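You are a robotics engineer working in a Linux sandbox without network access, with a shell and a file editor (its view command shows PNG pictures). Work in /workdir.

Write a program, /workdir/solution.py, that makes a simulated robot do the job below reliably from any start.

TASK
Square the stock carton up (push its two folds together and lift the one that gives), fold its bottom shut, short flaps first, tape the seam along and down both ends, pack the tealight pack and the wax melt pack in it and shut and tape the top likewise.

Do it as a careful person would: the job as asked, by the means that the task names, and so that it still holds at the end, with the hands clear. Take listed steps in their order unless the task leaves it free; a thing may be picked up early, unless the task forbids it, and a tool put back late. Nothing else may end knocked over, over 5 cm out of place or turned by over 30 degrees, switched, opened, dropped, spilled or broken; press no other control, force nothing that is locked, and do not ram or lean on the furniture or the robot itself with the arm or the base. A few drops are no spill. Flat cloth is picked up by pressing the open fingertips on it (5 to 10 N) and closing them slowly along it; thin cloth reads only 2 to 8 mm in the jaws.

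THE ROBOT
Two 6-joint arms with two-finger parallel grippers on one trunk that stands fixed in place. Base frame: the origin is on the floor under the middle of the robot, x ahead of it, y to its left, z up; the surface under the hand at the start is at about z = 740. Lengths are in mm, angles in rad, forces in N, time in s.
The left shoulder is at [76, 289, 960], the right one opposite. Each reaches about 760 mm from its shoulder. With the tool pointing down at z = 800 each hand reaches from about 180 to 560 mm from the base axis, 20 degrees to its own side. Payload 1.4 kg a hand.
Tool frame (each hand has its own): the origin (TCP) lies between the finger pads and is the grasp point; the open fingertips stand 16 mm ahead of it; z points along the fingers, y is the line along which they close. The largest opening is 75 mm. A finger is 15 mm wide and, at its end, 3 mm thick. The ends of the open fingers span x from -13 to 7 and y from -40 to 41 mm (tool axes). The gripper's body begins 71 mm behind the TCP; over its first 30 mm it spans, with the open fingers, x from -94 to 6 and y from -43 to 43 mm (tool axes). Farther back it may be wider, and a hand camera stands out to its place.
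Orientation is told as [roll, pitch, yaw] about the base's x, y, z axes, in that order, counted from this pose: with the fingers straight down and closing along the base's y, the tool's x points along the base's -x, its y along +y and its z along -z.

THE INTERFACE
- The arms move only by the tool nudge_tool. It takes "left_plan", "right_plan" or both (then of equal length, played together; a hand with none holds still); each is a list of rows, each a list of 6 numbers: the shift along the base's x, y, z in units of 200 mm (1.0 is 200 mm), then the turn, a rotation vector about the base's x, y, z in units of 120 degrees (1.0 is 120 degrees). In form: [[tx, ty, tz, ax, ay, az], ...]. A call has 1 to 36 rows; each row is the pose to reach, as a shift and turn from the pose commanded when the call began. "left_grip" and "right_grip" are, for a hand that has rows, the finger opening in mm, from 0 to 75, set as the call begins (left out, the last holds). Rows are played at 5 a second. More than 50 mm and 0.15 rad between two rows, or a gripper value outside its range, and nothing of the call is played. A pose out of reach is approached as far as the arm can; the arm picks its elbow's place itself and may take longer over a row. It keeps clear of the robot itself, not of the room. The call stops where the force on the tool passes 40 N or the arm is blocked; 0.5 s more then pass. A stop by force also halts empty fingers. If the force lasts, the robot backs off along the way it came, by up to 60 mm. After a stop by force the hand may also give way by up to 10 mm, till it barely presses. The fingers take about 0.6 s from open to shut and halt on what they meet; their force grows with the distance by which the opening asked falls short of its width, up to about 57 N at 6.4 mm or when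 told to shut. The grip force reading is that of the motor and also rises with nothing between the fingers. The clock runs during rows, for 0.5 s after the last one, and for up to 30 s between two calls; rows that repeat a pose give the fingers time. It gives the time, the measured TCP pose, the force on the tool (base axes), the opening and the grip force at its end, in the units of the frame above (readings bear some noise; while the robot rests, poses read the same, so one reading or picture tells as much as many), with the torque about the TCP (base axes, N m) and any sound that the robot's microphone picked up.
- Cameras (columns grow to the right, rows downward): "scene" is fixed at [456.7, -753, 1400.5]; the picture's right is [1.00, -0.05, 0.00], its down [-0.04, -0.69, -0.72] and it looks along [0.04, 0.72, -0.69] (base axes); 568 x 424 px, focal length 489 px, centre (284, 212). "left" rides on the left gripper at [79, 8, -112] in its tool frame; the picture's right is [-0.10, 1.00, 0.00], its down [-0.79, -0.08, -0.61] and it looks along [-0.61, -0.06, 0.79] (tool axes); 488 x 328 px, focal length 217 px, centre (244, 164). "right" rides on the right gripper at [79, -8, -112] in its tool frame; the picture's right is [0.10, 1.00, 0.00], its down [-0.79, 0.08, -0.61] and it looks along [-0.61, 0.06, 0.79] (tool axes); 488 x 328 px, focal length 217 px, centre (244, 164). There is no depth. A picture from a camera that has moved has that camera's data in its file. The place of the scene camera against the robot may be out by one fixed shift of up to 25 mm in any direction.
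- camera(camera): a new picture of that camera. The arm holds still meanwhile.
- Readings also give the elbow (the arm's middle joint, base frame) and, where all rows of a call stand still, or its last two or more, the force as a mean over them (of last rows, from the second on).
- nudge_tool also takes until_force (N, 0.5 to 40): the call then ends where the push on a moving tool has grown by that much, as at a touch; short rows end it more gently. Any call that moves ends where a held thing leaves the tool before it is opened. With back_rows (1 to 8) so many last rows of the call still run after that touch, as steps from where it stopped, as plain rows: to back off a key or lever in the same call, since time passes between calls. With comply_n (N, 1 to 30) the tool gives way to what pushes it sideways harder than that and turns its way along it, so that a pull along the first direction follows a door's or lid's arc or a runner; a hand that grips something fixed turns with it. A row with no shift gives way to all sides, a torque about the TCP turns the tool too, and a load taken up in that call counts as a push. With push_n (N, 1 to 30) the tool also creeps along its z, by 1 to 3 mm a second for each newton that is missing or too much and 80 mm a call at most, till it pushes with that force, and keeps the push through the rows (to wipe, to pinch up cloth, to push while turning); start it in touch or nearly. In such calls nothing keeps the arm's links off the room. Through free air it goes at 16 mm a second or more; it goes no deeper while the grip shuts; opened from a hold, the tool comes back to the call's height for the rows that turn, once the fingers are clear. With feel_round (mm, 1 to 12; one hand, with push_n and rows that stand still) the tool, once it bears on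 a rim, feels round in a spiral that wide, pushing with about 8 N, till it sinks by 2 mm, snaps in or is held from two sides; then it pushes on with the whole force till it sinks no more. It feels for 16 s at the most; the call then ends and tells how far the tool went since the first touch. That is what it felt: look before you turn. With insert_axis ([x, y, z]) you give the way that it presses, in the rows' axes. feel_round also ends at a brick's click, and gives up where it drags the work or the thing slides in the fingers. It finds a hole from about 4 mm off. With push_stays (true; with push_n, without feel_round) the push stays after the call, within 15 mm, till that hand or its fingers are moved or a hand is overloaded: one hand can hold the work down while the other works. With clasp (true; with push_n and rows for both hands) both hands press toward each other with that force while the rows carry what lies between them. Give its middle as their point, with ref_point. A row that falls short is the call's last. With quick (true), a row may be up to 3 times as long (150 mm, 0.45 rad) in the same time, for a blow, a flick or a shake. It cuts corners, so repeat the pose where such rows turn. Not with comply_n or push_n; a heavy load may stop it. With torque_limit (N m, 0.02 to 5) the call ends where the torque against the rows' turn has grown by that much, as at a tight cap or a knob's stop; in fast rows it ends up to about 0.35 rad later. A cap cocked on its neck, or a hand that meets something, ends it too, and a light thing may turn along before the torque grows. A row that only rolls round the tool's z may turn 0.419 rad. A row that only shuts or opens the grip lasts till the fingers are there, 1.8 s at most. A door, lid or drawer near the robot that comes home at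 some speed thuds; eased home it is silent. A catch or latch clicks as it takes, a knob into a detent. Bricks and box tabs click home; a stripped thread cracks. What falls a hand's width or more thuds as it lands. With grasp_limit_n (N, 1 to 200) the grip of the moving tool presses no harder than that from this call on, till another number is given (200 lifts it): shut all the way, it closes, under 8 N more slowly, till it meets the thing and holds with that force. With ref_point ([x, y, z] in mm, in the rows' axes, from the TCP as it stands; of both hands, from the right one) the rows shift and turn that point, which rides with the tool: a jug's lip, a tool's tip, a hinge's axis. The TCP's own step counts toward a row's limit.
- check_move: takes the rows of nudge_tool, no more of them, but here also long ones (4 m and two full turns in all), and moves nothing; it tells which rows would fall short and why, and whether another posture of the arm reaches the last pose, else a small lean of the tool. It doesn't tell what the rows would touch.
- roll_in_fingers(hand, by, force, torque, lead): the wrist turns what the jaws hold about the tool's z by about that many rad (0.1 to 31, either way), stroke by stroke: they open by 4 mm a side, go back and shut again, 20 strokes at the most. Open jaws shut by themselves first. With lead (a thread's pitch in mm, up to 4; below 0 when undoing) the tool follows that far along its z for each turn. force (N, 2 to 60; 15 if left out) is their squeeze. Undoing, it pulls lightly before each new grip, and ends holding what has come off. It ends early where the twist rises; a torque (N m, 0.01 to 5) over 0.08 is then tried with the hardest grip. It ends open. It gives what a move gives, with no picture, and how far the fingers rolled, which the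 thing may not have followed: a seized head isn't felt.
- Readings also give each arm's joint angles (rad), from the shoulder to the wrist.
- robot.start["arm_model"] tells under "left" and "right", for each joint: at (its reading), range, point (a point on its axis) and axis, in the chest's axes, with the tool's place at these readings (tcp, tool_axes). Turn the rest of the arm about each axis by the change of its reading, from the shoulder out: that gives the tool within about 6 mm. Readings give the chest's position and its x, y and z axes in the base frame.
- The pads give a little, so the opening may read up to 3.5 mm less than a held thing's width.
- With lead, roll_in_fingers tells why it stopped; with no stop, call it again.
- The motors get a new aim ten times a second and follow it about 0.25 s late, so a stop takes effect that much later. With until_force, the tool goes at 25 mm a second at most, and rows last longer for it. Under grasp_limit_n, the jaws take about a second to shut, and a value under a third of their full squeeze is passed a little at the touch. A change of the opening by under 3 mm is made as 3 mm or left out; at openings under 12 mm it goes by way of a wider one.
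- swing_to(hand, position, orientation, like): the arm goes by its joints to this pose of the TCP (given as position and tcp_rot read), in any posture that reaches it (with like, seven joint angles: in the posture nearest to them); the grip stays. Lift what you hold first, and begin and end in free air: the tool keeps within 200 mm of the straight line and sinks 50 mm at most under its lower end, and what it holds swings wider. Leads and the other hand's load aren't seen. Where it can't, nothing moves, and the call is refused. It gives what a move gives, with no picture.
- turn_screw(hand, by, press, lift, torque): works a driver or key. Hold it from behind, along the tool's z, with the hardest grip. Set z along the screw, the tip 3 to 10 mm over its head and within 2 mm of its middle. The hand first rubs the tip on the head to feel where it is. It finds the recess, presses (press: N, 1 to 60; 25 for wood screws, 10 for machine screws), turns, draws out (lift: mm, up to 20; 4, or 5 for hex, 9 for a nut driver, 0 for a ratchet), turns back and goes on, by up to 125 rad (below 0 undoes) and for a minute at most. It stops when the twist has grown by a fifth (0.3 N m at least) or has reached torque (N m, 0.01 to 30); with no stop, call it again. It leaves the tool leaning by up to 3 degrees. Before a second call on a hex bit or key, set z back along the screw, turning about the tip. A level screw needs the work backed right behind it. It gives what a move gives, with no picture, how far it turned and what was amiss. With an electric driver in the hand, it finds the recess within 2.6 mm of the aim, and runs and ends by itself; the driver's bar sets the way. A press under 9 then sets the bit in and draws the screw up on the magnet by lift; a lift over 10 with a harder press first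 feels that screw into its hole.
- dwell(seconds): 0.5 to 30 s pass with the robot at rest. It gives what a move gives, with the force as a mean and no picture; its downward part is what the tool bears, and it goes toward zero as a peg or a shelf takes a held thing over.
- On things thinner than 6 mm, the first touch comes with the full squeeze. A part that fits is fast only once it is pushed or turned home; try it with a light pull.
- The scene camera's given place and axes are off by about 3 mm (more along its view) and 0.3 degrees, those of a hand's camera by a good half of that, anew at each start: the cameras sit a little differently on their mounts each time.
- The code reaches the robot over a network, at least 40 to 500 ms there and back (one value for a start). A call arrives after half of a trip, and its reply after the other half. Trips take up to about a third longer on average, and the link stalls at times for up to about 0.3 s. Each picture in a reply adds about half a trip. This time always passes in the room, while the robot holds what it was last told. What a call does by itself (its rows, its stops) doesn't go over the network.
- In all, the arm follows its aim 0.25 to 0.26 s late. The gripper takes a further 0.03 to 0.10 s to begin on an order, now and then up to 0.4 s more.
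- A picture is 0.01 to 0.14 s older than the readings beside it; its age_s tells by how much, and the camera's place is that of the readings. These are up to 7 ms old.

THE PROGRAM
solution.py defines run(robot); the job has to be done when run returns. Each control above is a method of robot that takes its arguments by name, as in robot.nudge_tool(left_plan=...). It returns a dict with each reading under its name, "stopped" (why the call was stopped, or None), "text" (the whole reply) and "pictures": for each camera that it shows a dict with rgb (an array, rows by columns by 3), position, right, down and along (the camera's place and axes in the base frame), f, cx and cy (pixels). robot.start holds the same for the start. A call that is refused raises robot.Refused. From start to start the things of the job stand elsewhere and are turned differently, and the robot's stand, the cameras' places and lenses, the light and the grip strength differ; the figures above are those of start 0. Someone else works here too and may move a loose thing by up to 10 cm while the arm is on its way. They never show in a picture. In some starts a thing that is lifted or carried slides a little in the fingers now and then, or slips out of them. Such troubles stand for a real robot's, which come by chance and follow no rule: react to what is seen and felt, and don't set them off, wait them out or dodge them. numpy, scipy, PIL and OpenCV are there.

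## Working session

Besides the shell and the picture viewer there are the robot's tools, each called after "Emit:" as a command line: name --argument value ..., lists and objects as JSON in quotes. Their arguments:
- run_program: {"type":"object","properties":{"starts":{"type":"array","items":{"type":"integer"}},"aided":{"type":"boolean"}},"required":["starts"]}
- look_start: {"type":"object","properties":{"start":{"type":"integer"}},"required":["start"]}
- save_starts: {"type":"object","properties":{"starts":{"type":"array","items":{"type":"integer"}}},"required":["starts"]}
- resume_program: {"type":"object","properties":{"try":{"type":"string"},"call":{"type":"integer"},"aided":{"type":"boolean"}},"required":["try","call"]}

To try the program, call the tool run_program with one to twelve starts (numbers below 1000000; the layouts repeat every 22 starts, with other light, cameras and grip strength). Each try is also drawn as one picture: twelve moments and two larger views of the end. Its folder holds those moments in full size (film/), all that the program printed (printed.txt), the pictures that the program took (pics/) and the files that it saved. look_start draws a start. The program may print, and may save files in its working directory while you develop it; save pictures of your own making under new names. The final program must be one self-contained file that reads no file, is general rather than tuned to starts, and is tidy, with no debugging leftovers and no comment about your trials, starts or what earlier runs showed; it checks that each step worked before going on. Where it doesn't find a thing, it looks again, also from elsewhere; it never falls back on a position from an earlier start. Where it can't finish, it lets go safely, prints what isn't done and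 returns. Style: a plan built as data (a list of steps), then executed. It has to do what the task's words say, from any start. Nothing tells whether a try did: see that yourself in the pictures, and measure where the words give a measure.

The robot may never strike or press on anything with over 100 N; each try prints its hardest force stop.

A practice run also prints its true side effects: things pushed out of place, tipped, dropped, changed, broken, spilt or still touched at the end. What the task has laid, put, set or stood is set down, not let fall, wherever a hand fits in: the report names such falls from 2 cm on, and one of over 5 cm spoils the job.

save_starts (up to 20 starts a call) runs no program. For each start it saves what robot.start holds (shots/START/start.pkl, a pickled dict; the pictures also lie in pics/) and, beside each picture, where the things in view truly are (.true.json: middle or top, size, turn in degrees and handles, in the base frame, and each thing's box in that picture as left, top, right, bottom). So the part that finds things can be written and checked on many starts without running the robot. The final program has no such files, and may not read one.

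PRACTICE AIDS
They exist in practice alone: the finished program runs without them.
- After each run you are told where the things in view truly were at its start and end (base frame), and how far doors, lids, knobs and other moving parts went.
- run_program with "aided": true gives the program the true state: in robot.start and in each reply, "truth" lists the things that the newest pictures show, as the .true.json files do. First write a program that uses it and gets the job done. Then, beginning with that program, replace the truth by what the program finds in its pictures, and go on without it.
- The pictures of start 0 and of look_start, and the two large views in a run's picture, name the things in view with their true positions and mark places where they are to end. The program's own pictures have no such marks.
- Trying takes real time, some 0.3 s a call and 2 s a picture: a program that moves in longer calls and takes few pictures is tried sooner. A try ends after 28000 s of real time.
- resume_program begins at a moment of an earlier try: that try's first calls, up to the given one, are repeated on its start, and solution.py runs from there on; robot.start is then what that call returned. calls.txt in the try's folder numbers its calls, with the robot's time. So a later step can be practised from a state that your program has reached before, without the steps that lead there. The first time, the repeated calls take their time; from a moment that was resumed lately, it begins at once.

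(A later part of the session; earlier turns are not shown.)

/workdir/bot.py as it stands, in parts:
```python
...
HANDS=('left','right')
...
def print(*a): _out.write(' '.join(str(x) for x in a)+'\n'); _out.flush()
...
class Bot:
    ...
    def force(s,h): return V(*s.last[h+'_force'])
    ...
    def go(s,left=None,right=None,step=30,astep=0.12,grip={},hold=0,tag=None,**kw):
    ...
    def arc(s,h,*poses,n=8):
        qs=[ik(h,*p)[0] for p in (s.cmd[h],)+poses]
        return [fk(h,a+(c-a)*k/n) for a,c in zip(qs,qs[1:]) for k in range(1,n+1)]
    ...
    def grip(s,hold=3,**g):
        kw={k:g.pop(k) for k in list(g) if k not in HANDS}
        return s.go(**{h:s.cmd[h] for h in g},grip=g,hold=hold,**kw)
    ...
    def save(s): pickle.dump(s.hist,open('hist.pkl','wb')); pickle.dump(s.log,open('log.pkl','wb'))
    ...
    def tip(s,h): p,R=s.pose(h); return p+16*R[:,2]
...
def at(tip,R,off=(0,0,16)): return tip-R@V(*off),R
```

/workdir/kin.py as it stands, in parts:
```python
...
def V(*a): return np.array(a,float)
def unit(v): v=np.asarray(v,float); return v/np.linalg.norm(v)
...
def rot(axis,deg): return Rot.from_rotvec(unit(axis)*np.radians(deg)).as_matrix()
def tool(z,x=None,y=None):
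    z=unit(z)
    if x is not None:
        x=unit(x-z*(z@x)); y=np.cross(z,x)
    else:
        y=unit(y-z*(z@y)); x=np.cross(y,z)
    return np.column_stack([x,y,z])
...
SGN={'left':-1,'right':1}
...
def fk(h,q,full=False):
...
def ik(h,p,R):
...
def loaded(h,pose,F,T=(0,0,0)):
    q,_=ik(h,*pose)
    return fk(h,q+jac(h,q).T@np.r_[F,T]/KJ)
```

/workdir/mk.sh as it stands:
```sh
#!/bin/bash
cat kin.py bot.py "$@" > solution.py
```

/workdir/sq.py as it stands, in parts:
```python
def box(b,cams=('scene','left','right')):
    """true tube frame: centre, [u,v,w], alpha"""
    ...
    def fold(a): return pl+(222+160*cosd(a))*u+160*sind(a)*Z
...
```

Emit:
resume_program --try "025_start9" --call 44 --aided true

```text
start 9: the program ran to its end; ended at 114 s after 37 calls; force stops 0; side effects: none; picture: runs/030_start9/film.png
truly, at the start (base frame, mm): stock carton middle [473.0, -70.0, 742.0], turned -90.0 degrees; tealight pack middle [422.0, 255.0, 760.0], turned 95.0 degrees; stock carton inside top [428.0, -70.0, 823.0], turned -90.0 degrees; wax melt pack middle [617.0, 223.0, 758.0], turned -167.0 degrees; blue tape gun middle [502.0, -491.0, 769.0], turned 10.0 degrees; stock carton back bottom flap middle [382.0, -230.0, 751.0], turned to 0.0 degrees (shut 90.0, open 0.0); stock carton back wall middle [473.0, -230.0, 751.0], turned to 178.0 degrees (shut 90.0, open 0.0); stock carton back top flap middle [564.0, -230.0, 751.0], turned to 0.0 degrees (shut 90.0, open 0.0)
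truly, at the end (base frame, mm): stock carton middle [395.0, -72.0, 871.0], turned -91.0 degrees; tealight pack middle [422.0, 255.0, 760.0], turned 95.0 degrees; stock carton inside top [476.0, -74.0, 916.0], turned -91.0 degrees; stock carton left bottom flap middle [473.0, 6.0, 959.0], turned to 1.5 degrees (shut 90.0, open 0.0); stock carton right bottom flap middle [466.0, -215.0, 959.0], turned to 2.1 degrees (shut 90.0, open 0.0); stock carton front bottom flap middle [394.0, -72.0, 963.0], turned to -1.5 degrees (shut 90.0, open 0.0); stock carton left wall middle [473.0, 7.0, 871.0], turned to 67.0 degrees (shut 90.0, open 0.0); stock carton back bottom flap middle [544.0, -138.0, 963.0], turned to -0.5 degrees (shut 90.0, open 0.0); stock carton right wall middle [466.0, -217.0, 871.0], turned to 67.0 degrees (shut 90.0, open 0.0); stock carton back wall middle [544.0, -138.0, 871.0], turned to 113.0 degrees (shut 90.0, open 0.0); stock carton left top flap middle [473.0, 6.0, 784.0], turned to 1.3 degrees (shut 90.0, open 0.0); stock carton right top flap middle [466.0, -217.0, 784.0], turned to -0.0 degrees (shut 90.0, open 0.0); stock carton front top flap middle [394.0, -72.0, 780.0], turned to -0.6 degrees (shut 90.0, open 0.0); blue tape gun middle [502.0, -491.0, 769.0], turned 10.0 degrees
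truly, parts that move: stock carton back bottom flap turns from 90 (shut) to 0 (open) degrees: 0 at the start, -0.5 to 0.4 on the way, -0.5 at the end; stock carton back wall turns from 90 (shut) to 0 (open) degrees: 178 at the start, 59.3 to 178 on the way, 113 at the end; stock carton back top flap turns from 90 (shut) to 0 (open) degrees: 0 at the start, 0 to 1.4 on the way, 0.4 at the end; stock carton right bottom flap turns from 90 (shut) to 0 (open) degrees: -1.5 at the start, -1.5 to 16 on the way, 2.1 at the end; stock carton left bottom flap turns from 90 (shut) to 0 (open) degrees: 1.3 at the start, 1.3 to 10.3 on the way, 1.5 at the end; stock carton front bottom flap turns from 90 (shut) to 0 (open) degrees: 1.2 at the start, -6.5 to 1.2 on the way, -1.5 at the end; stock carton right wall turns from 90 (shut) to 0 (open) degrees: 84.5 at the start, 29.8 to 120.7 on the way, 67 at the end; stock carton left wall turns from 90 (shut) to 0 (open) degrees: 84.5 at the start, 29.8 to 120.7 on the way, 67 at the end
```

```bash
cd /workdir && ./last.sh
```

```text
/workdir/runs/030_start9
  box (459,-77,871) u (6,-100,-0) v (0,0,-100) a 84.5 n 11 err 0.7 
[over] t=78.9 | L (374,16,1028) e(3,-4,-3) F(3,-2,1) w45 | R (409,-245,1038) e(-2,0,-1) F(1,2,-0) w0
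[beside] t=80.1 | L (374,-12,995) e(1,0,8) F(1,-0,3) w45 | R (411,-232,991) e(0,-1,0) F(5,-2,1) w0
[hold] t=81.8 | L (373,-11,992) e(-1,1,6) F(-2,1,1) w2
  box (469,-81,874) u (1,-100,0) v (3,-0,-100) a 84.3 n 11 err 0.9 fb=-4
[fold 30] t=84.1 | R (418,-179,985) e(9,-10,0) F(5,-5,2) w0
  box (465,-50,874) u (1,-100,0) v (3,0,-100) a 107.3 n 11 err 0.7 fb=-4 rb=11
[fold 70] t=86.9 | R (442,-156,964) e(14,-11,17) F(-3,-7,4) w0
  box (457,-31,871) u (2,-100,-0) v (0,0,-100) a 120.7 n 11 err 1.1 fb=-6 rb=15
[fold 125] t=89.6 | R (478,-156,936) e(28,3,47) F(-3,-4,11) w0
  box (460,-31,871) u (2,-100,-0) v (-0,0,-100) a 119.8 n 11 err 1.1 fb=-6 rb=16
[ease] t=91.8 | R (417,-212,1027) e(-1,-0,-8) F(-4,1,-4) w0
  box (467,-73,874) u (1,-100,0) v (3,0,-100) a 88.6 n 11 err 0.8 fb=-3 rb=4
  box (471,-73,871) u (2,-100,0) v (0,-0,-100) a 88.4 n 11 err 0.7 rb=4
[over] t=97.3 | L (414,90,1035) e(-0,-1,-4) F(5,-2,2) w0 | R (383,-176,1031) e(-1,-0,-0) F(-4,-1,-4) w45
[beside] t=98.5 | L (415,77,996) e(1,1,5) F(2,1,2) w0 | R (390,-145,993) e(-0,-0,7) F(0,-1,2) w45
[hold] t=100.3 | R (389,-145,993) e(-2,-0,6) F(-0,-1,3) w2
  box (479,-77,873) u (-1,-100,-0) v (1,0,-100) a 86.9 n 10 err 0.9 fb=-6 rb=4
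[fold 30] t=102.9 | L (427,24,986) e(6,13,2) F(-3,6,-1) w0
  box (460,-123,872) u (-1,-100,0) v (1,-0,-100) a 51.3 n 10 err 1.0 fb=-6 lb=8 rb=3
[fold 70] t=105.7 | L (452,-4,958) e(10,8,14) F(-4,4,2) w0
  box (451,-133,872) u (-2,-100,-0) v (1,-0,-100) a 41.7 n 10 err 0.5 fb=-6 lb=10
[fold 125] t=108.4 | L (475,-4,910) e(12,-7,25) F(-4,3,3) w0
  box (437,-142,872) u (-2,-100,-0) v (1,0,-100) a 29.8 n 10 err 0.9 fb=-6 lb=9
[ease] t=110.8 | L (445,55,1027) e(-1,-1,-9) F(5,-3,2) w0
  box (470,-105,874) u (-2,-100,0) v (4,-0,-100) a 66.6 n 11 err 0.7 fb=-4
  box (469,-105,871) u (-3,-100,0) v (0,-0,-100) a 67.0 n 11 err 0.7 
```

```bash
cd /workdir; cat > /tmp/s.py <<'EOF'
import sys; sys.path.insert(0,'/workdir')
from kin import *
def sind(a): return np.sin(np.radians(a))
def cosd(a): return np.cos(np.radians(a))
for zc in (871,794):
  for h in ('right','left'):
    s=-SGN[h]
    print(h,zc)
    for cx,cy in ((420,0),(460,0),(420,-80),(460,-80),(500,-80),(440,-160),(480,-160)):
        o=[]
        for t in (25,35,45,55):
            c=V(cx,cy,zc); H=c+s*110*Y+47*Z; p=H+62*Z; R=tool(X*sind(t)-Z*cosd(t),x=-X); am=-1
            for a in range(0,90,2):
                T=rot(X,s*a)
                if ik(h,H+T@(p-H),T@R)[1]<0.03: break
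                am=a
            o.append(am)
        print('  ',cx,cy,o)
EOF
python /tmp/s.py
```

```text
right 871
   420 0 [30, 44, 62, 84]
   460 0 [26, 44, 66, 84]
   420 -80 [48, 64, 80, 88]
   460 -80 [46, 68, 84, 88]
   500 -80 [40, 68, 86, 88]
   440 -160 [70, 84, 88, 88]
   480 -160 [70, 84, 88, 88]
left 871
   420 0 [30, 44, 62, 84]
   460 0 [26, 44, 66, 84]
   420 -80 [14, 26, 40, 60]
   460 -80 [8, 22, 36, 60]
   500 -80 [-1, 12, 28, 54]
   440 -160 [-1, 6, 16, 28]
   480 -160 [-1, 0, 10, 24]
right 794
   420 0 [42, 54, 68, 84]
   460 0 [38, 54, 70, 84]
   420 -80 [60, 72, 82, 88]
   460 -80 [58, 72, 84, 88]
   500 -80 [54, 74, 86, 88]
   440 -160 [74, 86, 88, 86]
   480 -160 [76, 84, 88, 88]
left 794
   420 0 [42, 54, 68, 84]
   460 0 [38, 54, 70, 84]
   420 -80 [26, 36, 48, 66]
   460 -80 [20, 32, 44, 66]
   500 -80 [10, 24, 38, 62]
   440 -160 [6, 14, 24, 36]
   480 -160 [0, 8, 18, 32]
```

```bash
cd /workdir && cat > fold.py <<'EOF'
def frame(c,R):
    """level frame of a standing carton: n along the seam (to the left), f away from the robot"""
    n=unit(R[:,0]*V(1,1,0)); n*=np.sign(n[1]); return c,n,np.cross(n,Z)
def leaning(h,n,side,out):
    f=np.cross(n,Z); return rot(f,SGN[h]*side)@tool(f*sind(out)-Z*cosd(out),x=-f)
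def short_pose(h,K,a,side,out=20,F=0,r=62,gap=0,w=0,df=0):
    c,n,f=K; s=-SGN[h]; d=cosd(a)*Z-s*sind(a)*n; m=s*cosd(a)*n+sind(a)*Z
    R=leaning(h,n,side,out); y=np.sign(R[:,1]@n)*s
    return loaded(h,at(c+s*110*n+47*Z+df*f+r*d+(3.5+gap)*m,R,(0,y*w/2,16)),-F*m)
def fold_short(b,K):
    c,n,f=K; L,Rr='left','right'
    def stop(h,gap): return short_pose(h,K,0,50,25,r=-20,gap=gap)
    b.grip(left=40); p,R=b.cmd[L]
    b.go(left=[(p+55*Z-25*f,R),short_pose(L,K,0,25,25,r=105,gap=50)])
    b.go(left=[stop(L,40),stop(L,6)],grip={L:0},tag='stop')
    p,R=b.cmd[Rr]; H=c-110*n+47*Z; p=p+15*Z
    b.go(right=[(H+rot(f,-a)@(p-H),rot(f,-a)@R) for a in (0,15,30,44)],astep=0.1,tag='bend'); box(b,['scene'])
    b.go(right=[short_pose(Rr,K,a,s,25,r=r,w=36,F=2) for a,s,r in ((44,-40,48),(52,-20,50),(65,0,55))],grip={Rr:36},astep=0.1,step=10,tag='on'); box(b,['scene'])
    b.go(right=[short_pose(Rr,K,a,s,20,r=r,w=36,F=2.5) for a,s,r in ((80,20,58),(100,35,60),(122,35,60))],astep=0.1,step=12,tag='over',hold=1); box(b,['scene'])
    b.go(right=[short_pose(Rr,K,90,40,r=40,gap=30,w=36),short_pose(Rr,K,0,50,r=30,gap=40)],tag='off'); box(b,['scene'])
    b.go(right=[stop(Rr,40),stop(Rr,4)],left=[stop(L,25),short_pose(L,K,0,45,25,gap=15)],grip={Rr:0},tag='swap')
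    for A in ((0,15,30,45),(60,75,90,105,122)):
        b.go(left=[short_pose(L,K,a,np.interp(a,[60,122],[45,35]),25,F=2.5) for a in A],step=12,tag='fold',hold=1); box(b,['scene'])
    b.go(left=[short_pose(L,K,90,40,25,r=40,gap=30),short_pose(L,K,0,45,25,r=90,gap=40)],right=[stop(Rr,40),short_pose(Rr,K,0,45,25,r=90,gap=40)],tag='off')
def long_pose(h,K,a,F=0,r=60,gap=0):
    c,n,f=K; s=SGN[h]; d=cosd(a)*Z-s*sind(a)*f; m=s*cosd(a)*f+sind(a)*Z
    R=leaning(h,n,48,{'left':30,'right':15}[h])
    return loaded(h,at(c+s*80*f+51*Z-s*8*n+r*d+(3.5+gap)*m,R),-F*m)
def fold_long(b,K):
    def P(*a,**k): return {h:long_pose(h,K,*a,**k) for h in HANDS}
    b.go(**{h:b.arc(h,long_pose(h,K,0,r=120,gap=25)) for h in HANDS},tag='above')
    b.go(**P(0,gap=25),tag='beside')
    for A in ((0,15,30,45),(60,75,90)):
        b.go(**{h:[long_pose(h,K,a,3 if a<90 else 6,r=np.interp(a,[45,90],[60,48])) for a in A] for h in HANDS},step=12,tag='long',hold=1); box(b,['scene'])
    b.go(**{h:[long_pose(h,K,90,r=40,gap=50)] for h in HANDS},tag='up'); box(b,['scene'])
EOF
cat > e4.py <<'EOF'
def run(robot):
    b=Bot(robot,'025_start9')
    fold_short(b,frame(*box(b)[:2]))
    fold_long(b,frame(*box(b)[:2]))
    box(b)
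    b.save()
EOF
./mk.sh sq.py fold.py e4.py && python dry.py runs/025_start9 -4
```

```text
dry ok
```

Emit:
resume_program --try "025_start9" --call 38 --aided true

```text
start 9: the program ran to its end; ended at 110 s after 34 calls; force stops 0; side effects: wk carton front bottom is still touched; picture: runs/031_start9/film.png
truly, at the start (base frame, mm): stock carton middle [473.0, -70.0, 742.0], turned -90.0 degrees; tealight pack middle [422.0, 255.0, 760.0], turned 95.0 degrees; stock carton inside top [428.0, -70.0, 823.0], turned -90.0 degrees; wax melt pack middle [617.0, 223.0, 758.0], turned -167.0 degrees; blue tape gun middle [502.0, -491.0, 769.0], turned 10.0 degrees; stock carton back bottom flap middle [382.0, -230.0, 751.0], turned to 0.0 degrees (shut 90.0, open 0.0); stock carton back wall middle [473.0, -230.0, 751.0], turned to 178.0 degrees (shut 90.0, open 0.0); stock carton back top flap middle [564.0, -230.0, 751.0], turned to 0.0 degrees (shut 90.0, open 0.0)
truly, at the end (base frame, mm): stock carton middle [421.0, -86.0, 871.0], turned -98.0 degrees; tealight pack middle [422.0, 255.0, 760.0], turned 95.0 degrees; wax melt pack middle [617.0, 223.0, 758.0], turned -167.0 degrees; stock carton front bottom flap middle [421.0, -86.0, 963.0], turned to 0.1 degrees (shut 90.0, open 0.0); stock carton right bottom flap middle [490.0, -185.0, 952.0], turned to 33.1 degrees (shut 90.0, open 0.0); stock carton back bottom flap middle [583.0, -107.0, 963.0], turned to 0.3 degrees (shut 90.0, open 0.0); stock carton left bottom flap middle [517.0, 13.0, 959.0], turned to 1.4 degrees (shut 90.0, open 0.0); stock carton right wall middle [488.0, -207.0, 871.0], turned to 90.0 degrees (shut 90.0, open 0.0); stock carton back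 wall middle [584.0, -107.0, 871.0], turned to 90.0 degrees (shut 90.0, open 0.0); stock carton left wall middle [517.0, 14.0, 871.0], turned to 90.0 degrees (shut 90.0, open 0.0); stock carton front top flap middle [421.0, -86.0, 780.0], turned to 0.3 degrees (shut 90.0, open 0.0); stock carton right top flap middle [487.0, -207.0, 784.0], turned to -0.0 degrees (shut 90.0, open 0.0); stock carton left top flap middle [517.0, 13.0, 784.0], turned to 1.2 degrees (shut 90.0, open 0.0); carton leaflet middle [867.0, -150.0, 873.0], turned -90.0 degrees; blue tape gun middle [502.0, -491.0, 769.0], turned 10.0 degrees
truly, parts that move: stock carton back bottom flap turns from 90 (shut) to 0 (open) degrees: 0 at the start, -10 to 3.2 on the way, 0.3 at the end; stock carton back wall turns from 90 (shut) to 0 (open) degrees: 178 at the start, 86.9 to 178 on the way, 90 at the end; stock carton back top flap turns from 90 (shut) to 0 (open) degrees: 0 at the start, 0 to 12.3 on the way, 0.4 at the end; stock carton left bottom flap turns from 90 (shut) to 0 (open) degrees: 2.4 at the start, 1.3 to 11.4 on the way, 1.4 at the end; stock carton right bottom flap turns from 90 (shut) to 0 (open) degrees: -1.6 at the start, -2 to 67 on the way, 33.1 at the end; stock carton left wall turns from 90 (shut) to 0 (open) degrees: 84.5 at the start, 71.3 to 93.1 on the way, 90 at the end; stock carton right wall turns from 90 (shut) to 0 (open) degrees: 84.5 at the start, 71.3 to 93.1 on the way, 90 at the end; stock carton front bottom flap turns from 90 (shut) to 0 (open) degrees: 1.2 at the start, -1 to 1.2 on the way, 0.1 at the end
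```

```bash
cd /workdir && ./last.sh
```

```text
/workdir/runs/031_start9
  box (458,-77,872) u (6,-100,-0) v (2,0,-100) a 84.5 n 12 err 0.8 ft=5
[stop] t=76.9 | L (437,56,905) e(-6,4,-4) F(-6,3,0) w0
[bend] t=79.6 | R (446,-138,988) e(3,3,15) F(-0,-0,4) w2
  box (456,-81,878) u (6,-100,-3) v (4,3,-100) a 84.8 n 11 err 0.9 ft=3 rb=42
[on] t=82.8 | R (455,-137,969) e(5,-19,15) F(5,1,8) w36
  box (461,-75,871) u (5,-100,-0) v (-0,0,-100) a 84.0 n 11 err 0.9 bt=3 rb=39
[over] t=85.5 | R (478,-134,958) e(25,3,55) F(0,-7,17) w35
  box (481,-69,871) u (10,-100,-0) v (-1,0,-100) a 84.6 n 11 err 1.5 bb=-8 bt=12 ft=-4 rb=67
[off] t=87.7 | R (460,-243,960) e(-2,-1,1) F(-6,3,-2) w36
  box (470,-70,871) u (2,-100,-0) v (-0,0,-100) a 89.0 n 11 err 0.9 rb=33
[swap] t=89.5 | L (442,63,986) e(-1,2,-6) F(-1,-0,-4) w0 | R (460,-208,906) e(1,-2,-2) F(4,-3,-1) w0
[fold] t=92.1 | L (449,22,968) e(8,24,0) F(-4,8,1) w0
  box (459,-93,873) u (17,-98,-2) v (0,2,-100) a 78.0 n 11 err 1.0 bb=-5 lb=11 rb=33
[fold] t=95.1 | L (469,13,926) e(29,15,42) F(-5,10,10) w0
  box (468,-106,871) u (19,-98,-0) v (-0,0,-100) a 71.3 n 11 err 0.8 bb=-10 bt=4 rb=34
[off] t=97.3 | L (444,82,1019) e(2,-4,-1) F(7,-3,3) w0 | R (459,-242,1012) e(-2,-1,-7) F(-2,-0,-4) w0
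  box (449,-117,871) u (30,-95,-0) v (0,0,-100) a 80.3 n 12 err 0.9 bb=-4 rb=32
  !! out of reach above right 3 of 15 12 [0.1, 0.97, 0.4, 1.54, 0.73, 0.05] [0.14, 1.06, 0.24, 1.63, 0.72, 0.04]
[above] t=101.5 | L (331,-130,1049) e(-1,5,-3) F(-2,5,-2) w0 | R (503,-114,1026) e(-0,-3,2) F(2,-0,2) w0
  !! out of reach beside right 2 of 2 0 [0.14, 1.06, 0.34, 1.54, 0.72, 0.04] [0.14, 1.16, 0.24, 1.54, 0.72, 0.04]
[beside] t=102.5 | L (332,-134,1000) e(-0,0,8) F(2,-2,3) w0 | R (523,-109,995) e(-3,-0,15) F(-5,-2,2) w0
  !! out of reach long right 5 of 11 0 [0.13, 1.15, 0.24, 1.56, 0.72, 0.04] [0.13, 1.05, 0.41, 1.54, 0.72, 0.03]
[long] t=105.3 | L (396,-100,961) e(-7,1,1) F(-3,2,-0) w0 | R (487,-124,977) e(6,5,9) F(8,0,5) w0
  box (494,-91,871) u (-8,-100,-0) v (-0,0,-100) a 86.0 n 11 err 0.9 rb=33
[long] t=107.9 | L (388,-89,891) e(2,-1,9) F(1,-1,2) w0 | R (496,-119,964) e(16,18,55) F(1,2,13) w0
  box (509,-100,871) u (-13,-99,-0) v (-0,0,-100) a 93.1 n 11 err 0.9 bb=3 rb=46
[up] t=109.4 | L (400,-111,976) e(2,4,-10) F(-2,2,-4) w0 | R (487,-122,987) e(-2,4,1) F(-8,1,-3) w0
  box (502,-97,871) u (-13,-99,-0) v (0,0,-100) a 90.0 n 11 err 0.8 rb=33
  box (502,-97,871) u (-13,-99,-0) v (0,0,-100) a 90.0 n 11 err 0.8 rb=33
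```

```bash
cd /workdir && ls runs/031_start9/pics/*.png | wc -l; python - <<'EOF'
import glob,numpy as np,cv2
from PIL import Image
fs=sorted(glob.glob('/workdir/runs/031_start9/pics/*scene.png'))
print([f[-13:] for f in fs])
ims=[]
for f in fs[2:8]:
    im=np.array(Image.open(f).convert('RGB'))[95:275,225:405]; im=cv2.resize(im,None,fx=2.4,fy=2.4,interpolation=cv2.INTER_CUBIC); cv2.putText(im,f[-13:-4],(2,14),0,0.55,(0,255,0),1); ims.append(im)
Image.fromarray(np.vstack([np.hstack(ims[:3]),np.hstack(ims[3:])])).save('/workdir/v/a.png')
EOF
```

```text
18
['052_scene.png', '060_scene.png', '062_scene.png', '064_scene.png', '066_scene.png', '069_scene.png', '071_scene.png', '073_scene.png', '080_scene.png', '082_scene.png', '084_scene.png', '085_scene.png']
```

View /workdir/v/a.png

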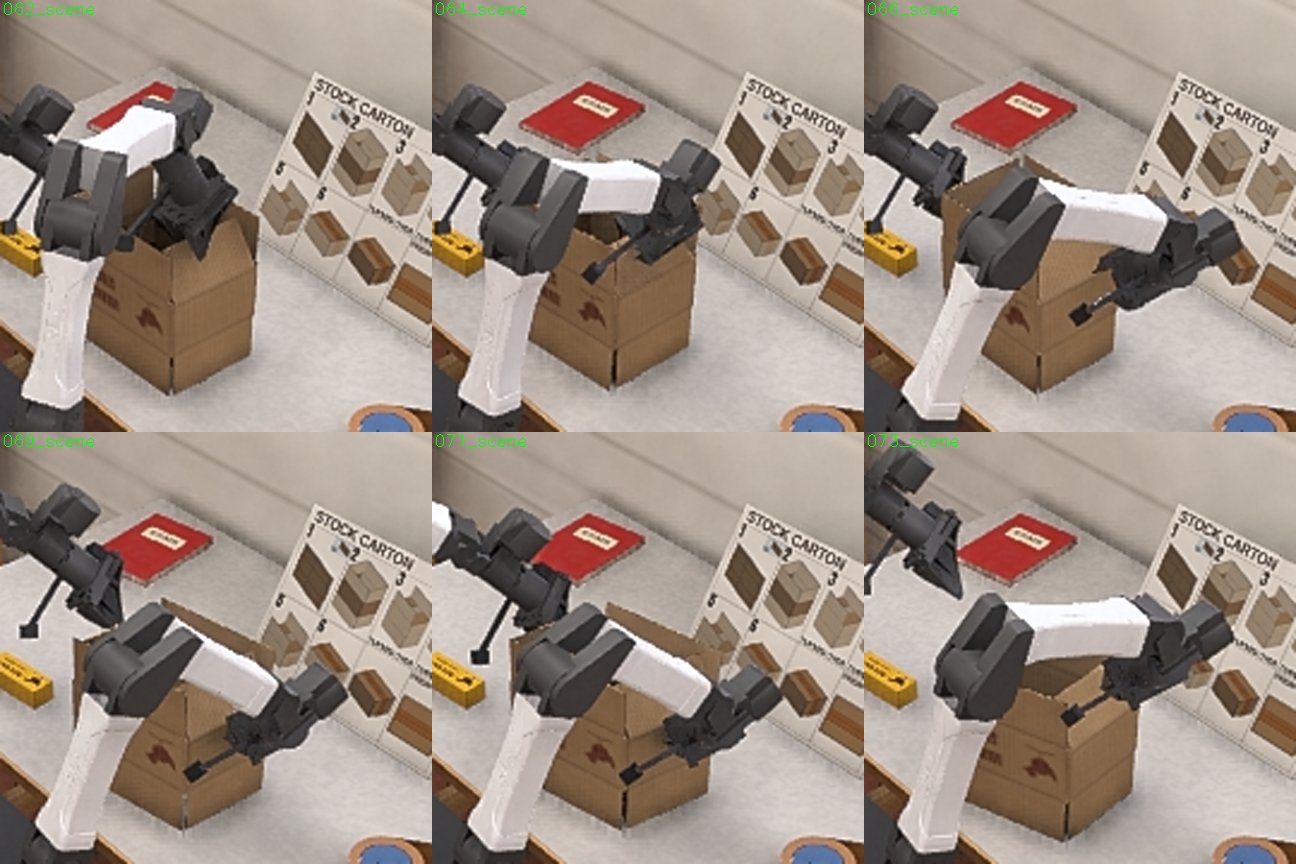

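```bash
cd /workdir && grep -n -A1 "87.7" runs/031_start9/calls.txt; cat > e4.py <<'EOF'
def rolled(h,K,a,F=0,r=66,gap=0,phi=35):
    c,n,f=K; s=-SGN[h]; d=cosd(a)*Z-s*sind(a)*n; m=s*cosd(a)*n+sind(a)*Z
    R=tool(-Z*cosd(phi)-s*n*sind(phi)+f*0.1,x=s*n)
    return loaded(h,at(c+s*110*n+47*Z+r*d+(3.5+gap)*m,R),-F*m)
def run(robot):
    b=Bot(robot,'031_start9')
    K=frame(*box(b)[:2]); h='right'
    b.go(right=b.arc(h,rolled(h,K,20,gap=30,phi=45)),grip={h:0})
    F=0
    def step(a,F):
        b.go(right=rolled(h,K,a,F,phi=np.interp(a,[30,90,130],[45,35,25])),hold=2,step=8,tag=f'a {a} F {F:.1f}'); k=frame(*box(b,['scene'])[:2])
        d=b.tip(h)-(k[0]-110*k[1]+47*Z); t=b.T['right bottom flap']['now']; print('      r %.0f'%np.hypot(d@k[1],d[2]),'Fn %.1f'%(b.force(h)@(-cosd(t)*k[1]+sind(t)*Z))); return t
    for a in (35,45,55,65,75,85,95,105,115,125,135):
        t=step(a,F); F=np.clip(F+(a-t)*0.35+0.5,0,22)
    for a in (125,115,105,95,85,75,65):
        F=max(F-2,0); t=step(a,F)
    b.go(right=rolled(h,K,40,gap=30)); box(b)
    b.save()
EOF
./mk.sh sq.py fold.py e4.py && python dry.py runs/031_start9 6
```

```text
51:51 87.7 s nudge_tool
52-52 87.8 s camera
dry ok
```

Emit:
resume_program --try "031_start9" --call 51 --aided true

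```text
start 9: the program ran to its end; ended at 127 s after 44 calls; force stops 0; side effects: none; picture: runs/032_start9/film.png
truly, at the start (base frame, mm): stock carton middle [473.0, -70.0, 742.0], turned -90.0 degrees; tealight pack middle [422.0, 255.0, 760.0], turned 95.0 degrees; stock carton inside top [428.0, -70.0, 823.0], turned -90.0 degrees; wax melt pack middle [617.0, 223.0, 758.0], turned -167.0 degrees; blue tape gun middle [502.0, -491.0, 769.0], turned 10.0 degrees; stock carton back bottom flap middle [382.0, -230.0, 751.0], turned to 0.0 degrees (shut 90.0, open 0.0); stock carton back wall middle [473.0, -230.0, 751.0], turned to 178.0 degrees (shut 90.0, open 0.0); stock carton back top flap middle [564.0, -230.0, 751.0], turned to 0.0 degrees (shut 90.0, open 0.0)
truly, at the end (base frame, mm): stock carton middle [373.0, -186.0, 871.0], turned -90.0 degrees; tealight pack middle [422.0, 255.0, 760.0], turned 95.0 degrees; stock carton inside top [455.0, -186.0, 916.0], turned -90.0 degrees; wax melt pack middle [617.0, 223.0, 758.0], turned -167.0 degrees; stock carton back bottom flap middle [538.0, -190.0, 963.0], turned to -1.0 degrees (shut 90.0, open 0.0); stock carton front bottom flap middle [374.0, -186.0, 963.0], turned to 1.2 degrees (shut 90.0, open 0.0); stock carton left bottom flap middle [455.0, -77.0, 959.0], turned to 1.3 degrees (shut 90.0, open 0.0); stock carton right bottom flap middle [456.0, -264.0, 937.0], turned to 63.2 degrees (shut 90.0, open 0.0); stock carton left wall middle [455.0, -76.0, 871.0], turned to 88.2 degrees (shut 90.0, open 0.0); stock carton back wall middle [537.0, -190.0, 871.0], turned to 91.8 degrees (shut 90.0, open 0.0); stock carton right wall middle [455.0, -300.0,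 871.0], turned to 88.2 degrees (shut 90.0, open 0.0); stock carton left top flap middle [455.0, -77.0, 784.0], turned to 1.2 degrees (shut 90.0, open 0.0); stock carton back top flap middle [537.0, -190.0, 780.0], turned to 0.6 degrees (shut 90.0, open 0.0); stock carton front top flap middle [374.0, -186.0, 780.0], turned to 1.3 degrees (shut 90.0, open 0.0); stock carton right top flap middle [455.0, -300.0, 784.0], turned to -0.0 degrees (shut 90.0, open 0.0); blue tape gun middle [502.0, -491.0, 769.0], turned 10.0 degrees
truly, parts that move: stock carton back bottom flap turns from 90 (shut) to 0 (open) degrees: 0 at the start, -7.8 to 0.4 on the way, -1 at the end; stock carton back wall turns from 90 (shut) to 0 (open) degrees: 178 at the start, 91 to 178 on the way, 91.8 at the end; stock carton back top flap turns from 90 (shut) to 0 (open) degrees: 0 at the start, 0 to 12.3 on the way, 0.6 at the end; stock carton left bottom flap turns from 90 (shut) to 0 (open) degrees: 2.4 at the start, 1.3 to 2.4 on the way, 1.3 at the end; stock carton right bottom flap turns from 90 (shut) to 0 (open) degrees: -1.6 at the start, -2 to 117.8 on the way, 63.2 at the end; stock carton left wall turns from 90 (shut) to 0 (open) degrees: 84.5 at the start, 84 to 89 on the way, 88.2 at the end; stock carton right wall turns from 90 (shut) to 0 (open) degrees: 84.5 at the start, 84 to 89 on the way, 88.2 at the end; stock carton front bottom flap turns from 90 (shut) to 0 (open) degrees: 1.2 at the start, 1.2 to 1.2 on the way, 1.2 at the end
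```

```bash
cd /workdir && ./last.sh | sed 's/ u (.*) a / a /; s/n 1. err ...//' | paste - - - | cut -c1-200
```

```text
/workdir/runs/032_start9	  box (470,-70,871) a 89.0  rb=33	[a 35 F 0.0] t=94.2 | R (471,-157,984) e(1,-1,-2) F(6,-0,2) w0
  box (470,-70,871) a 88.9  rb=34	      r 64 Fn 1.4	[a 45 F 0.9] t=95.8 | R (472,-148,978) e(3,-4,1) F(4,-2,2) w0
  box (470,-70,871) a 88.9  rb=42	      r 65 Fn 2.6	[a 55 F 2.4] t=97.3 | R (471,-141,972) e(5,-6,7) F(2,-2,2) w0
  box (470,-70,871) a 89.0  rb=50	      r 65 Fn 3.3	[a 65 F 4.7] t=99.1 | R (470,-133,962) e(9,-5,14) F(-1,-3,3) w0
  box (470,-70,871) a 89.0  rb=63	      r 65 Fn 4.2	[a 75 F 5.9] t=100.8 | R (470,-129,952) e(13,-1,21) F(0,-3,6) w0
  box (470,-70,871) a 89.0  rb=74	      r 65 Fn 6.2	[a 85 F 6.9] t=102.6 | R (470,-126,937) e(15,5,23) F(1,-1,5) w0
  box (469,-70,871) a 89.0  rb=89	      r 64 Fn 5.2	[a 95 F 6.0] t=104.2 | R (470,-126,927) e(14,8,21) F(1,-1,4) w0
  box (469,-70,871) a 89.0  rb=99	      r 63 Fn 4.3	[a 105 F 5.0] t=105.7 | R (468,-127,918) e(9,10,19) F(1,1,4) w0
  box (469,-70,871) a 89.0  rb=108	      r 62 Fn 4.4	[a 115 F 4.3] t=107.3 | R (467,-130,909) e(6,11,17) F(2,2,5) w0
  box (469,-71,871) a 89.0  rb=118	      r 63 Fn 5.2	[a 125 F 3.8] t=108.8 | R (466,-140,894) e(4,6,10) F(-1,-0,3) w0
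  box (468,-116,871) a 88.9  rb=106	      r 101 Fn 2.5	[a 135 F 10.8] t=111.4 | R (453,-180,868) e(6,7,10) F(0,0,3) w0
  box (463,-175,871) a 88.3  rb=75	      r 127 Fn 2.4	[a 125 F 20.0] t=113.6 | R (438,-198,856) e(16,13,14) F(-2,2,4) w0
     > the right forearm leant on something, up to 5 N	  box (455,-189,871) a 88.7  rb=78	      r 130 Fn 3.2
[a 115 F 18.0] t=115.6 | R (435,-186,856) e(9,2,6) F(-3,0,0) w0	     > the right forearm leant on something, up to 5 N	  box (455,-189,871) a 88.7  rb=63
      r 140 Fn 0.2	[a 105 F 16.0] t=117.5 | R (429,-171,860) e(-1,-4,-2) F(-2,-0,-2) w0	  box (455,-189,871) a 88.7  rb=63
      r 152 Fn -1.5	[a 95 F 14.0] t=119.5 | R (433,-153,871) e(-3,-3,-7) F(-2,-0,-1) w0	  box (455,-188,871) a 88.3  rb=63
      r 164 Fn -0.6	[a 85 F 12.0] t=121.3 | R (438,-139,889) e(-4,-2,-8) F(6,1,-1) w0	  box (455,-188,871) a 88.2  rb=63
      r 172 Fn -1.3	[a 75 F 10.0] t=123.1 | R (446,-130,909) e(-3,-1,-9) F(0,1,-2) w0	  box (455,-188,871) a 88.2  rb=63
      r 179 Fn -1.8	[a 65 F 8.0] t=124.8 | R (452,-127,929) e(-2,-1,-8) F(-1,0,-3) w0	  box (455,-188,871) a 88.2  rb=63
      r 180 Fn -3.0	  box (455,-188,871) a 88.2  rb=63	
```

```bash
cd /workdir; cat > coll.py <<'EOF'
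from kin import *
def sind(a): return np.sin(np.radians(a))
def cosd(a): return np.cos(np.radians(a))
def seg(a,b,n): return np.linspace(V(*a),V(*b),n)
def parts(h,pose,w):
    p,R=pose; P={}
    poly=[(5,16),(-7,16),(-30,-18),(-55,-45),(-92,-65),(-92,-78),(7,-78),(5,16)]
    e=np.vstack([seg(a,b,8) for a,b in zip(poly,poly[1:])]); th=np.interp(e[:,1],[-70,16],[26,3])
    for nm,s in(('f+',1),('f-',-1)):
        q=np.vstack([np.c_[e[:,0],s*(w/2+k*th),e[:,1]] for k in(0,1)]); P[nm]=(q[q[:,2]<0]@R.T+p,0); P['t'+nm[1]]=(q[q[:,2]>=0]@R.T+p,0)
    P['body']=(np.array([(x,y,z) for x in np.linspace(-94,6,6) for y in np.linspace(-43,43,7) for z in(-71,-86,-101)])@R.T+p,0)
    cy=8*-SGN[h]
    P['rod']=(seg((-20,0,-115),(85,cy,-118),15)@R.T+p,6); P['cam']=(V(85,cy,-118)[None]@R.T+p,17)
    P['wrist']=(seg((-44,0,-110),(-44,0,-166),4)@R.T+p,32)
    _,_,J,_=fk(h,ik(h,p,R)[0],True); P['motor']=(seg(J[3],J[4],4),38); P['forearm']=(seg(J[2],J[3],14),28)
    return P
def plates(K,fl,low=131):
    """upper flaps: fl=(left,right,near,far) angles"""
    c,n,f=K; B={}
    for nm,o,t,half,hh,a in(('L',n*110,f,77,47,fl[0]),('R',-n*110,f,77,47,fl[1]),('N',-f*80,n,109,51,fl[2]),('F',f*80,n,109,51,fl[3])):
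        m=unit(o); d=cosd(a)*Z-sind(a)*m; e=cosd(a)*m+sind(a)*Z
        B[nm]=(c+o+hh*Z+40*d+1.75*e,np.column_stack([d,t,e]),V(40,half,1.75))
        B[nm.lower()]=(c+o+1.75*m+(hh-low)/2*Z,np.column_stack([Z,t,m]),V((hh+low)/2,half+5,1.75))
    return B
def dist(P,B,lim=25):
    o={}
    for a,(q,r) in P.items():
        for k,(c,R,s) in B.items():
            d=np.abs((q-c)@R)-s; d=(np.linalg.norm(np.maximum(d,0),axis=1)+np.minimum(d.max(1),0)).min()-r
            if d<lim: o[a+':'+k]=int(round(d))
    return o
def report(tag,h,pose,w,K,fl,low=131): print(tag,'m %.2f'%ik(h,*pose)[1],dist(parts(h,pose,w),plates(K,fl,low)))
def apart(A,B):
    return min((np.linalg.norm(q[:,None]-p[None],axis=2).min()-r-s,a,b) for a,(q,r) in A.items() for b,(p,s) in B.items())
EOF
cat > /tmp/s.py <<'EOF'
import sys; sys.path.insert(0,'/workdir')
from coll import *
def at(tip,R,off=(0,0,16)): return tip-R@V(*off),R
exec(open('/workdir/fold.py').read())
K=(V(460,-75,871),Y,X)
print('run31'); report('over','right',short_pose('right',K,67,35,20,r=43,w=36,df=19),36,K,(0,67,0,0))
for h in ('right','left'):
  for a,side,r,w in((20,35,62,75),(45,28,60,75),(70,22,57,75),(90,20,55,75),(120,18,55,75),(140,14,52,50),(160,10,48,26)):
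    report(f'{h} {a}',h,short_pose(h,K,a,side,22,r=r,w=-w,df=-10),w,K,(a,90,0,0) if h=='left' else (0,a,0,0))
EOF
python /tmp/s.py
```

```text
run31
over m 0.86 {'t+:R': 6, 'f-:R': 21, 'f-:F': 25, 't-:R': -2, 'rod:N': 24, 'cam:N': 16}
right 20 m 0.82 {'f+:R': 13, 't+:R': -2}
right 45 m 0.84 {'f+:R': 19, 't+:R': -2, 't-:R': 24, 't-:r': 23}
right 70 m 0.87 {'f+:R': 23, 't+:R': -2, 't-:R': 18, 't-:r': 13}
right 90 m 0.92 {'f+:R': 21, 't+:R': -2, 'f-:R': 23, 'f-:r': 20, 't-:R': 22, 't-:r': 11, 'body:N': 24, 'rod:N': 19}
right 120 m 1.00 {'f+:R': 15, 't+:R': -1, 't-:r': 18, 'body:N': 21, 'rod:N': 20}
right 140 m 1.00 {'f+:R': 10, 't+:R': -1, 'f-:R': 24, 'f-:r': 14, 't-:r': 8, 'body:N': 21, 'rod:N': 14}
right 160 m 0.97 {'f+:R': 4, 'f+:r': 12, 't+:R': 0, 't+:r': 16, 'f-:R': 14, 'f-:r': 6, 't-:R': 19, 't-:r': 2, 'body:N': 21, 'rod:N': 11}
left 20 m 1.00 {'f-:L': 13, 't-:L': -2}
left 45 m 0.92 {'t+:L': 24, 't+:l': 23, 'f-:L': 19, 't-:L': -2}
left 70 m 0.87 {'t+:L': 18, 't+:l': 13, 'f-:L': 23, 't-:L': -2}
left 90 m 0.90 {'f+:L': 23, 'f+:l': 20, 't+:L': 22, 't+:l': 11, 'f-:L': 21, 't-:L': -2, 'body:N': 24, 'rod:N': 19}
left 120 m 0.97 {'t+:l': 18, 'f-:L': 15, 't-:L': -1, 'body:N': 21, 'rod:N': 20}
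left 140 m 0.92 {'f+:L': 24, 'f+:l': 14, 't+:l': 8, 'f-:L': 10, 't-:L': -1, 'body:N': 21, 'rod:N': 14}
left 160 m 0.87 {'f+:L': 14, 'f+:l': 6, 't+:L': 19, 't+:l': 2, 'f-:L': 4, 'f-:l': 12, 't-:L': 0, 't-:l': 16, 'body:N': 21, 'rod:N': 11}
```

```bash
cd /workdir && python - <<'EOF'
s=open('fold.py').read()
a=s.index("    b.go(right=[short_pose(Rr,K,a,s,25,r=r,w=36"); e=s.index("def long_pose")
s=s[:a]+'''    def P(h,a,F=0,gap=0,w=75,r=None,side=None):
        A=[20,45,70,90,120,160]
        return short_pose(h,K,a,side or np.interp(a,A,[35,28,22,20,18,10]),22,F,r or np.interp(a,A,[66,63,58,55,55,48]),gap,-w,-10)
    def crease(h,a0):
        for A in (np.linspace(a0,55,5),(70,85,100,115)):
            b.go(**{h:[P(h,a,np.interp(a-a0,[0,20],[1,5.5])) for a in A]},step=12,tag='fold',hold=1); box(b,['scene'])
        b.go(**{h:P(h,130,3,w=55)},grip={h:55},hold=1,step=8); b.go(**{h:P(h,150,2,w=35)},grip={h:35},hold=1,step=8,tag='35'); box(b,['scene'])
        b.go(**{h:P(h,165,1,w=20)},grip={h:20},hold=2,step=8,tag='20'); box(b,['scene'])
    def leave(h):
        b.go(**{h:P(h,125)},grip={h:75},step=10); b.go(**{h:[P(h,90),P(h,60,gap=15),P(h,0,r=100,gap=20)]},tag='off'); box(b,['scene'])
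    b.grip(right=40); b.go(right=[P(Rr,40,r=120,side=-20),P(Rr,10,r=110,gap=20)]); b.go(right=P(Rr,15,gap=15),grip={Rr:75},hold=1); box(b,['scene'])
    crease(Rr,18)
    b.go(left=[stop(L,40),P(L,0,gap=20)],grip={L:75},tag='swap')
    crease(L,0)
    leave(Rr); leave(L)
'''+s[e:]
open('fold.py','w').write(s)
EOF
cat > e4.py <<'EOF'
def run(robot):
    b=Bot(robot,'025_start9')
    fold_short(b,frame(*box(b)[:2]))
    box(b)
    b.save()
EOF
./mk.sh sq.py fold.py e4.py && python dry.py runs/025_start9 -4; cat > last.sh <<'EOF'
#!/bin/bash
d=$(ls -d /workdir/runs/*_start${1:-*} | sort | tail -1); echo $d; sed 's/ n [0-9]* err [0-9.]*//' $d/out.txt
EOF
```

```text
dry ok
```

Emit:
resume_program --try "025_start9" --call 38 --aided true

```text
start 9: the program ran to its end; ended at 115 s after 40 calls; force stops 0; side effects: none; picture: runs/033_start9/film.png
truly, at the start (base frame, mm): stock carton middle [473.0, -70.0, 742.0], turned -90.0 degrees; tealight pack middle [422.0, 255.0, 760.0], turned 95.0 degrees; stock carton inside top [428.0, -70.0, 823.0], turned -90.0 degrees; wax melt pack middle [617.0, 223.0, 758.0], turned -167.0 degrees; blue tape gun middle [502.0, -491.0, 769.0], turned 10.0 degrees; stock carton back bottom flap middle [382.0, -230.0, 751.0], turned to 0.0 degrees (shut 90.0, open 0.0); stock carton back wall middle [473.0, -230.0, 751.0], turned to 178.0 degrees (shut 90.0, open 0.0); stock carton back top flap middle [564.0, -230.0, 751.0], turned to 0.0 degrees (shut 90.0, open 0.0)
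truly, at the end (base frame, mm): stock carton middle [379.0, -81.0, 871.0], turned -90.0 degrees; tealight pack middle [422.0, 255.0, 760.0], turned 95.0 degrees; stock carton inside top [461.0, -81.0, 916.0], turned -90.0 degrees; wax melt pack middle [617.0, 223.0, 758.0], turned -167.0 degrees; stock carton left bottom flap middle [459.0, -13.0, 915.0], turned to 94.5 degrees (shut 90.0, open 0.0); stock carton right bottom flap middle [462.0, -156.0, 915.0], turned to 94.8 degrees (shut 90.0, open 0.0); stock carton left wall middle [461.0, 27.0, 871.0], turned to 87.6 degrees (shut 90.0, open 0.0); stock carton right wall middle [461.0, -196.0, 871.0], turned to 87.6 degrees (shut 90.0, open 0.0); stock carton front bottom flap middle [380.0, -81.0, 963.0], turned to 1.2 degrees (shut 90.0, open 0.0); stock carton back bottom flap middle [544.0, -88.0, 963.0], turned to -1.4 degrees (shut 90.0, open 0.0); stock carton left top flap middle [461.0, 27.0, 784.0], turned to 1.2 degrees (shut 90.0, open 0.0); stock carton back wall middle [543.0, -88.0, 871.0], turned to 92.4 degrees (shut 90.0, open 0.0); stock carton right top flap middle [461.0, -196.0, 784.0], turned to -0.0 degrees (shut 90.0, open 0.0); stock carton front top flap middle [379.0, -81.0, 780.0], turned to -0.2 degrees (shut 90.0, open 0.0); stock carton back top flap middle [542.0, -88.0, 780.0], turned to 1.1 degrees (shut 90.0, open 0.0); blue tape gun middle [502.0, -491.0, 769.0], turned 10.0 degrees
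truly, parts that move: stock carton back bottom flap turns from 90 (shut) to 0 (open) degrees: 0 at the start, -2.8 to 0.4 on the way, -1.4 at the end; stock carton back wall turns from 90 (shut) to 0 (open) degrees: 178 at the start, 90.6 to 178 on the way, 92.4 at the end; stock carton back top flap turns from 90 (shut) to 0 (open) degrees: 0 at the start, 0 to 2 on the way, 1.1 at the end; stock carton left bottom flap turns from 90 (shut) to 0 (open) degrees: 2.4 at the start, 1.3 to 155.5 on the way, 94.5 at the end; stock carton right bottom flap turns from 90 (shut) to 0 (open) degrees: -1.6 at the start, -2 to 158.5 on the way, 94.8 at the end; stock carton left wall turns from 90 (shut) to 0 (open) degrees: 84.5 at the start, 84.3 to 89.4 on the way, 87.6 at the end; stock carton right wall turns from 90 (shut) to 0 (open) degrees: 84.5 at the start, 84.3 to 89.4 on the way, 87.6 at the end; stock carton front bottom flap turns from 90 (shut) to 0 (open) degrees: 1.2 at the start, 1.2 to 1.2 on the way, 1.2 at the end
```

```bash
cd /workdir && ./last.sh
```

```text
/workdir/runs/033_start9
  box (458,-77,872) u (6,-100,-0) v (2,0,-100) a 84.5 ft=5
[stop] t=76.9 | L (438,56,906) e(-6,4,-2) F(-5,2,-1) w0
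[bend] t=79.5 | R (445,-139,988) e(3,3,15) F(-4,-5,2) w2
  box (456,-82,878) u (6,-100,-3) v (4,3,-100) a 84.8 ft=4 rb=42
  box (456,-76,871) u (3,-100,-0) v (-0,0,-100) a 84.3 rb=18
[fold] t=88.1 | R (445,-174,956) e(9,-1,14) F(6,-3,6) w74
  box (455,-74,871) u (2,-100,-0) v (-0,0,-100) a 84.8 rb=51
[fold] t=90.7 | R (443,-180,900) e(8,14,18) F(1,2,4) w75
  box (454,-83,871) u (2,-100,-0) v (0,0,-100) a 87.6 rb=111
[35] t=93.0 | R (447,-184,894) e(1,5,10) F(-1,-1,5) w35
  box (456,-86,871) u (2,-100,-0) v (0,0,-100) a 86.9 rb=140
[20] t=94.9 | R (448,-188,892) e(1,2,7) F(-0,-1,4) w20
  box (457,-83,871) u (3,-100,-0) v (0,0,-100) a 86.4 rb=158
[swap] t=96.7 | L (431,94,966) e(-1,0,-10) F(-2,1,-3) w75
[fold] t=99.7 | L (434,19,957) e(9,0,18) F(-1,4,4) w75
  box (462,-89,871) u (1,-100,-0) v (-0,0,-100) a 89.4 lb=50 rb=158
[fold] t=102.2 | L (434,21,900) e(14,-24,25) F(0,-2,4) w75
  box (460,-85,871) u (1,-100,0) v (-0,-0,-100) a 88.7 lb=112 rb=158
[35] t=104.6 | L (434,25,895) e(3,-11,14) F(-1,1,3) w33
  box (460,-83,871) u (0,-100,0) v (0,-0,-100) a 87.8 lb=139 rb=158
[stopped stopped in row 3 (left hand): the held thing left the tool; the commanded pose is now the measured one] t=107.0 | L (434,27,894) e(1,-7,10) F(0,-0,1) w20
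  box (461,-85,871) u (0,-100,0) v (-0,-0,-100) a 87.6 lb=155 rb=158
[off] t=110.7 | R (451,-250,1017) e(-1,1,7) F(-8,3,-4) w75
  box (461,-85,871) u (0,-100,0) v (-0,-0,-100) a 87.6 lb=155 rb=95
[off] t=114.1 | L (435,91,1009) e(4,-3,-1) F(4,-2,2) w75
  box (461,-84,871) u (-0,-100,0) v (0,-0,-100) a 87.6 lb=94 rb=95
  box (461,-84,871) u (-0,-100,-0) v (0,0,-100) a 87.6 lb=94 rb=95
```

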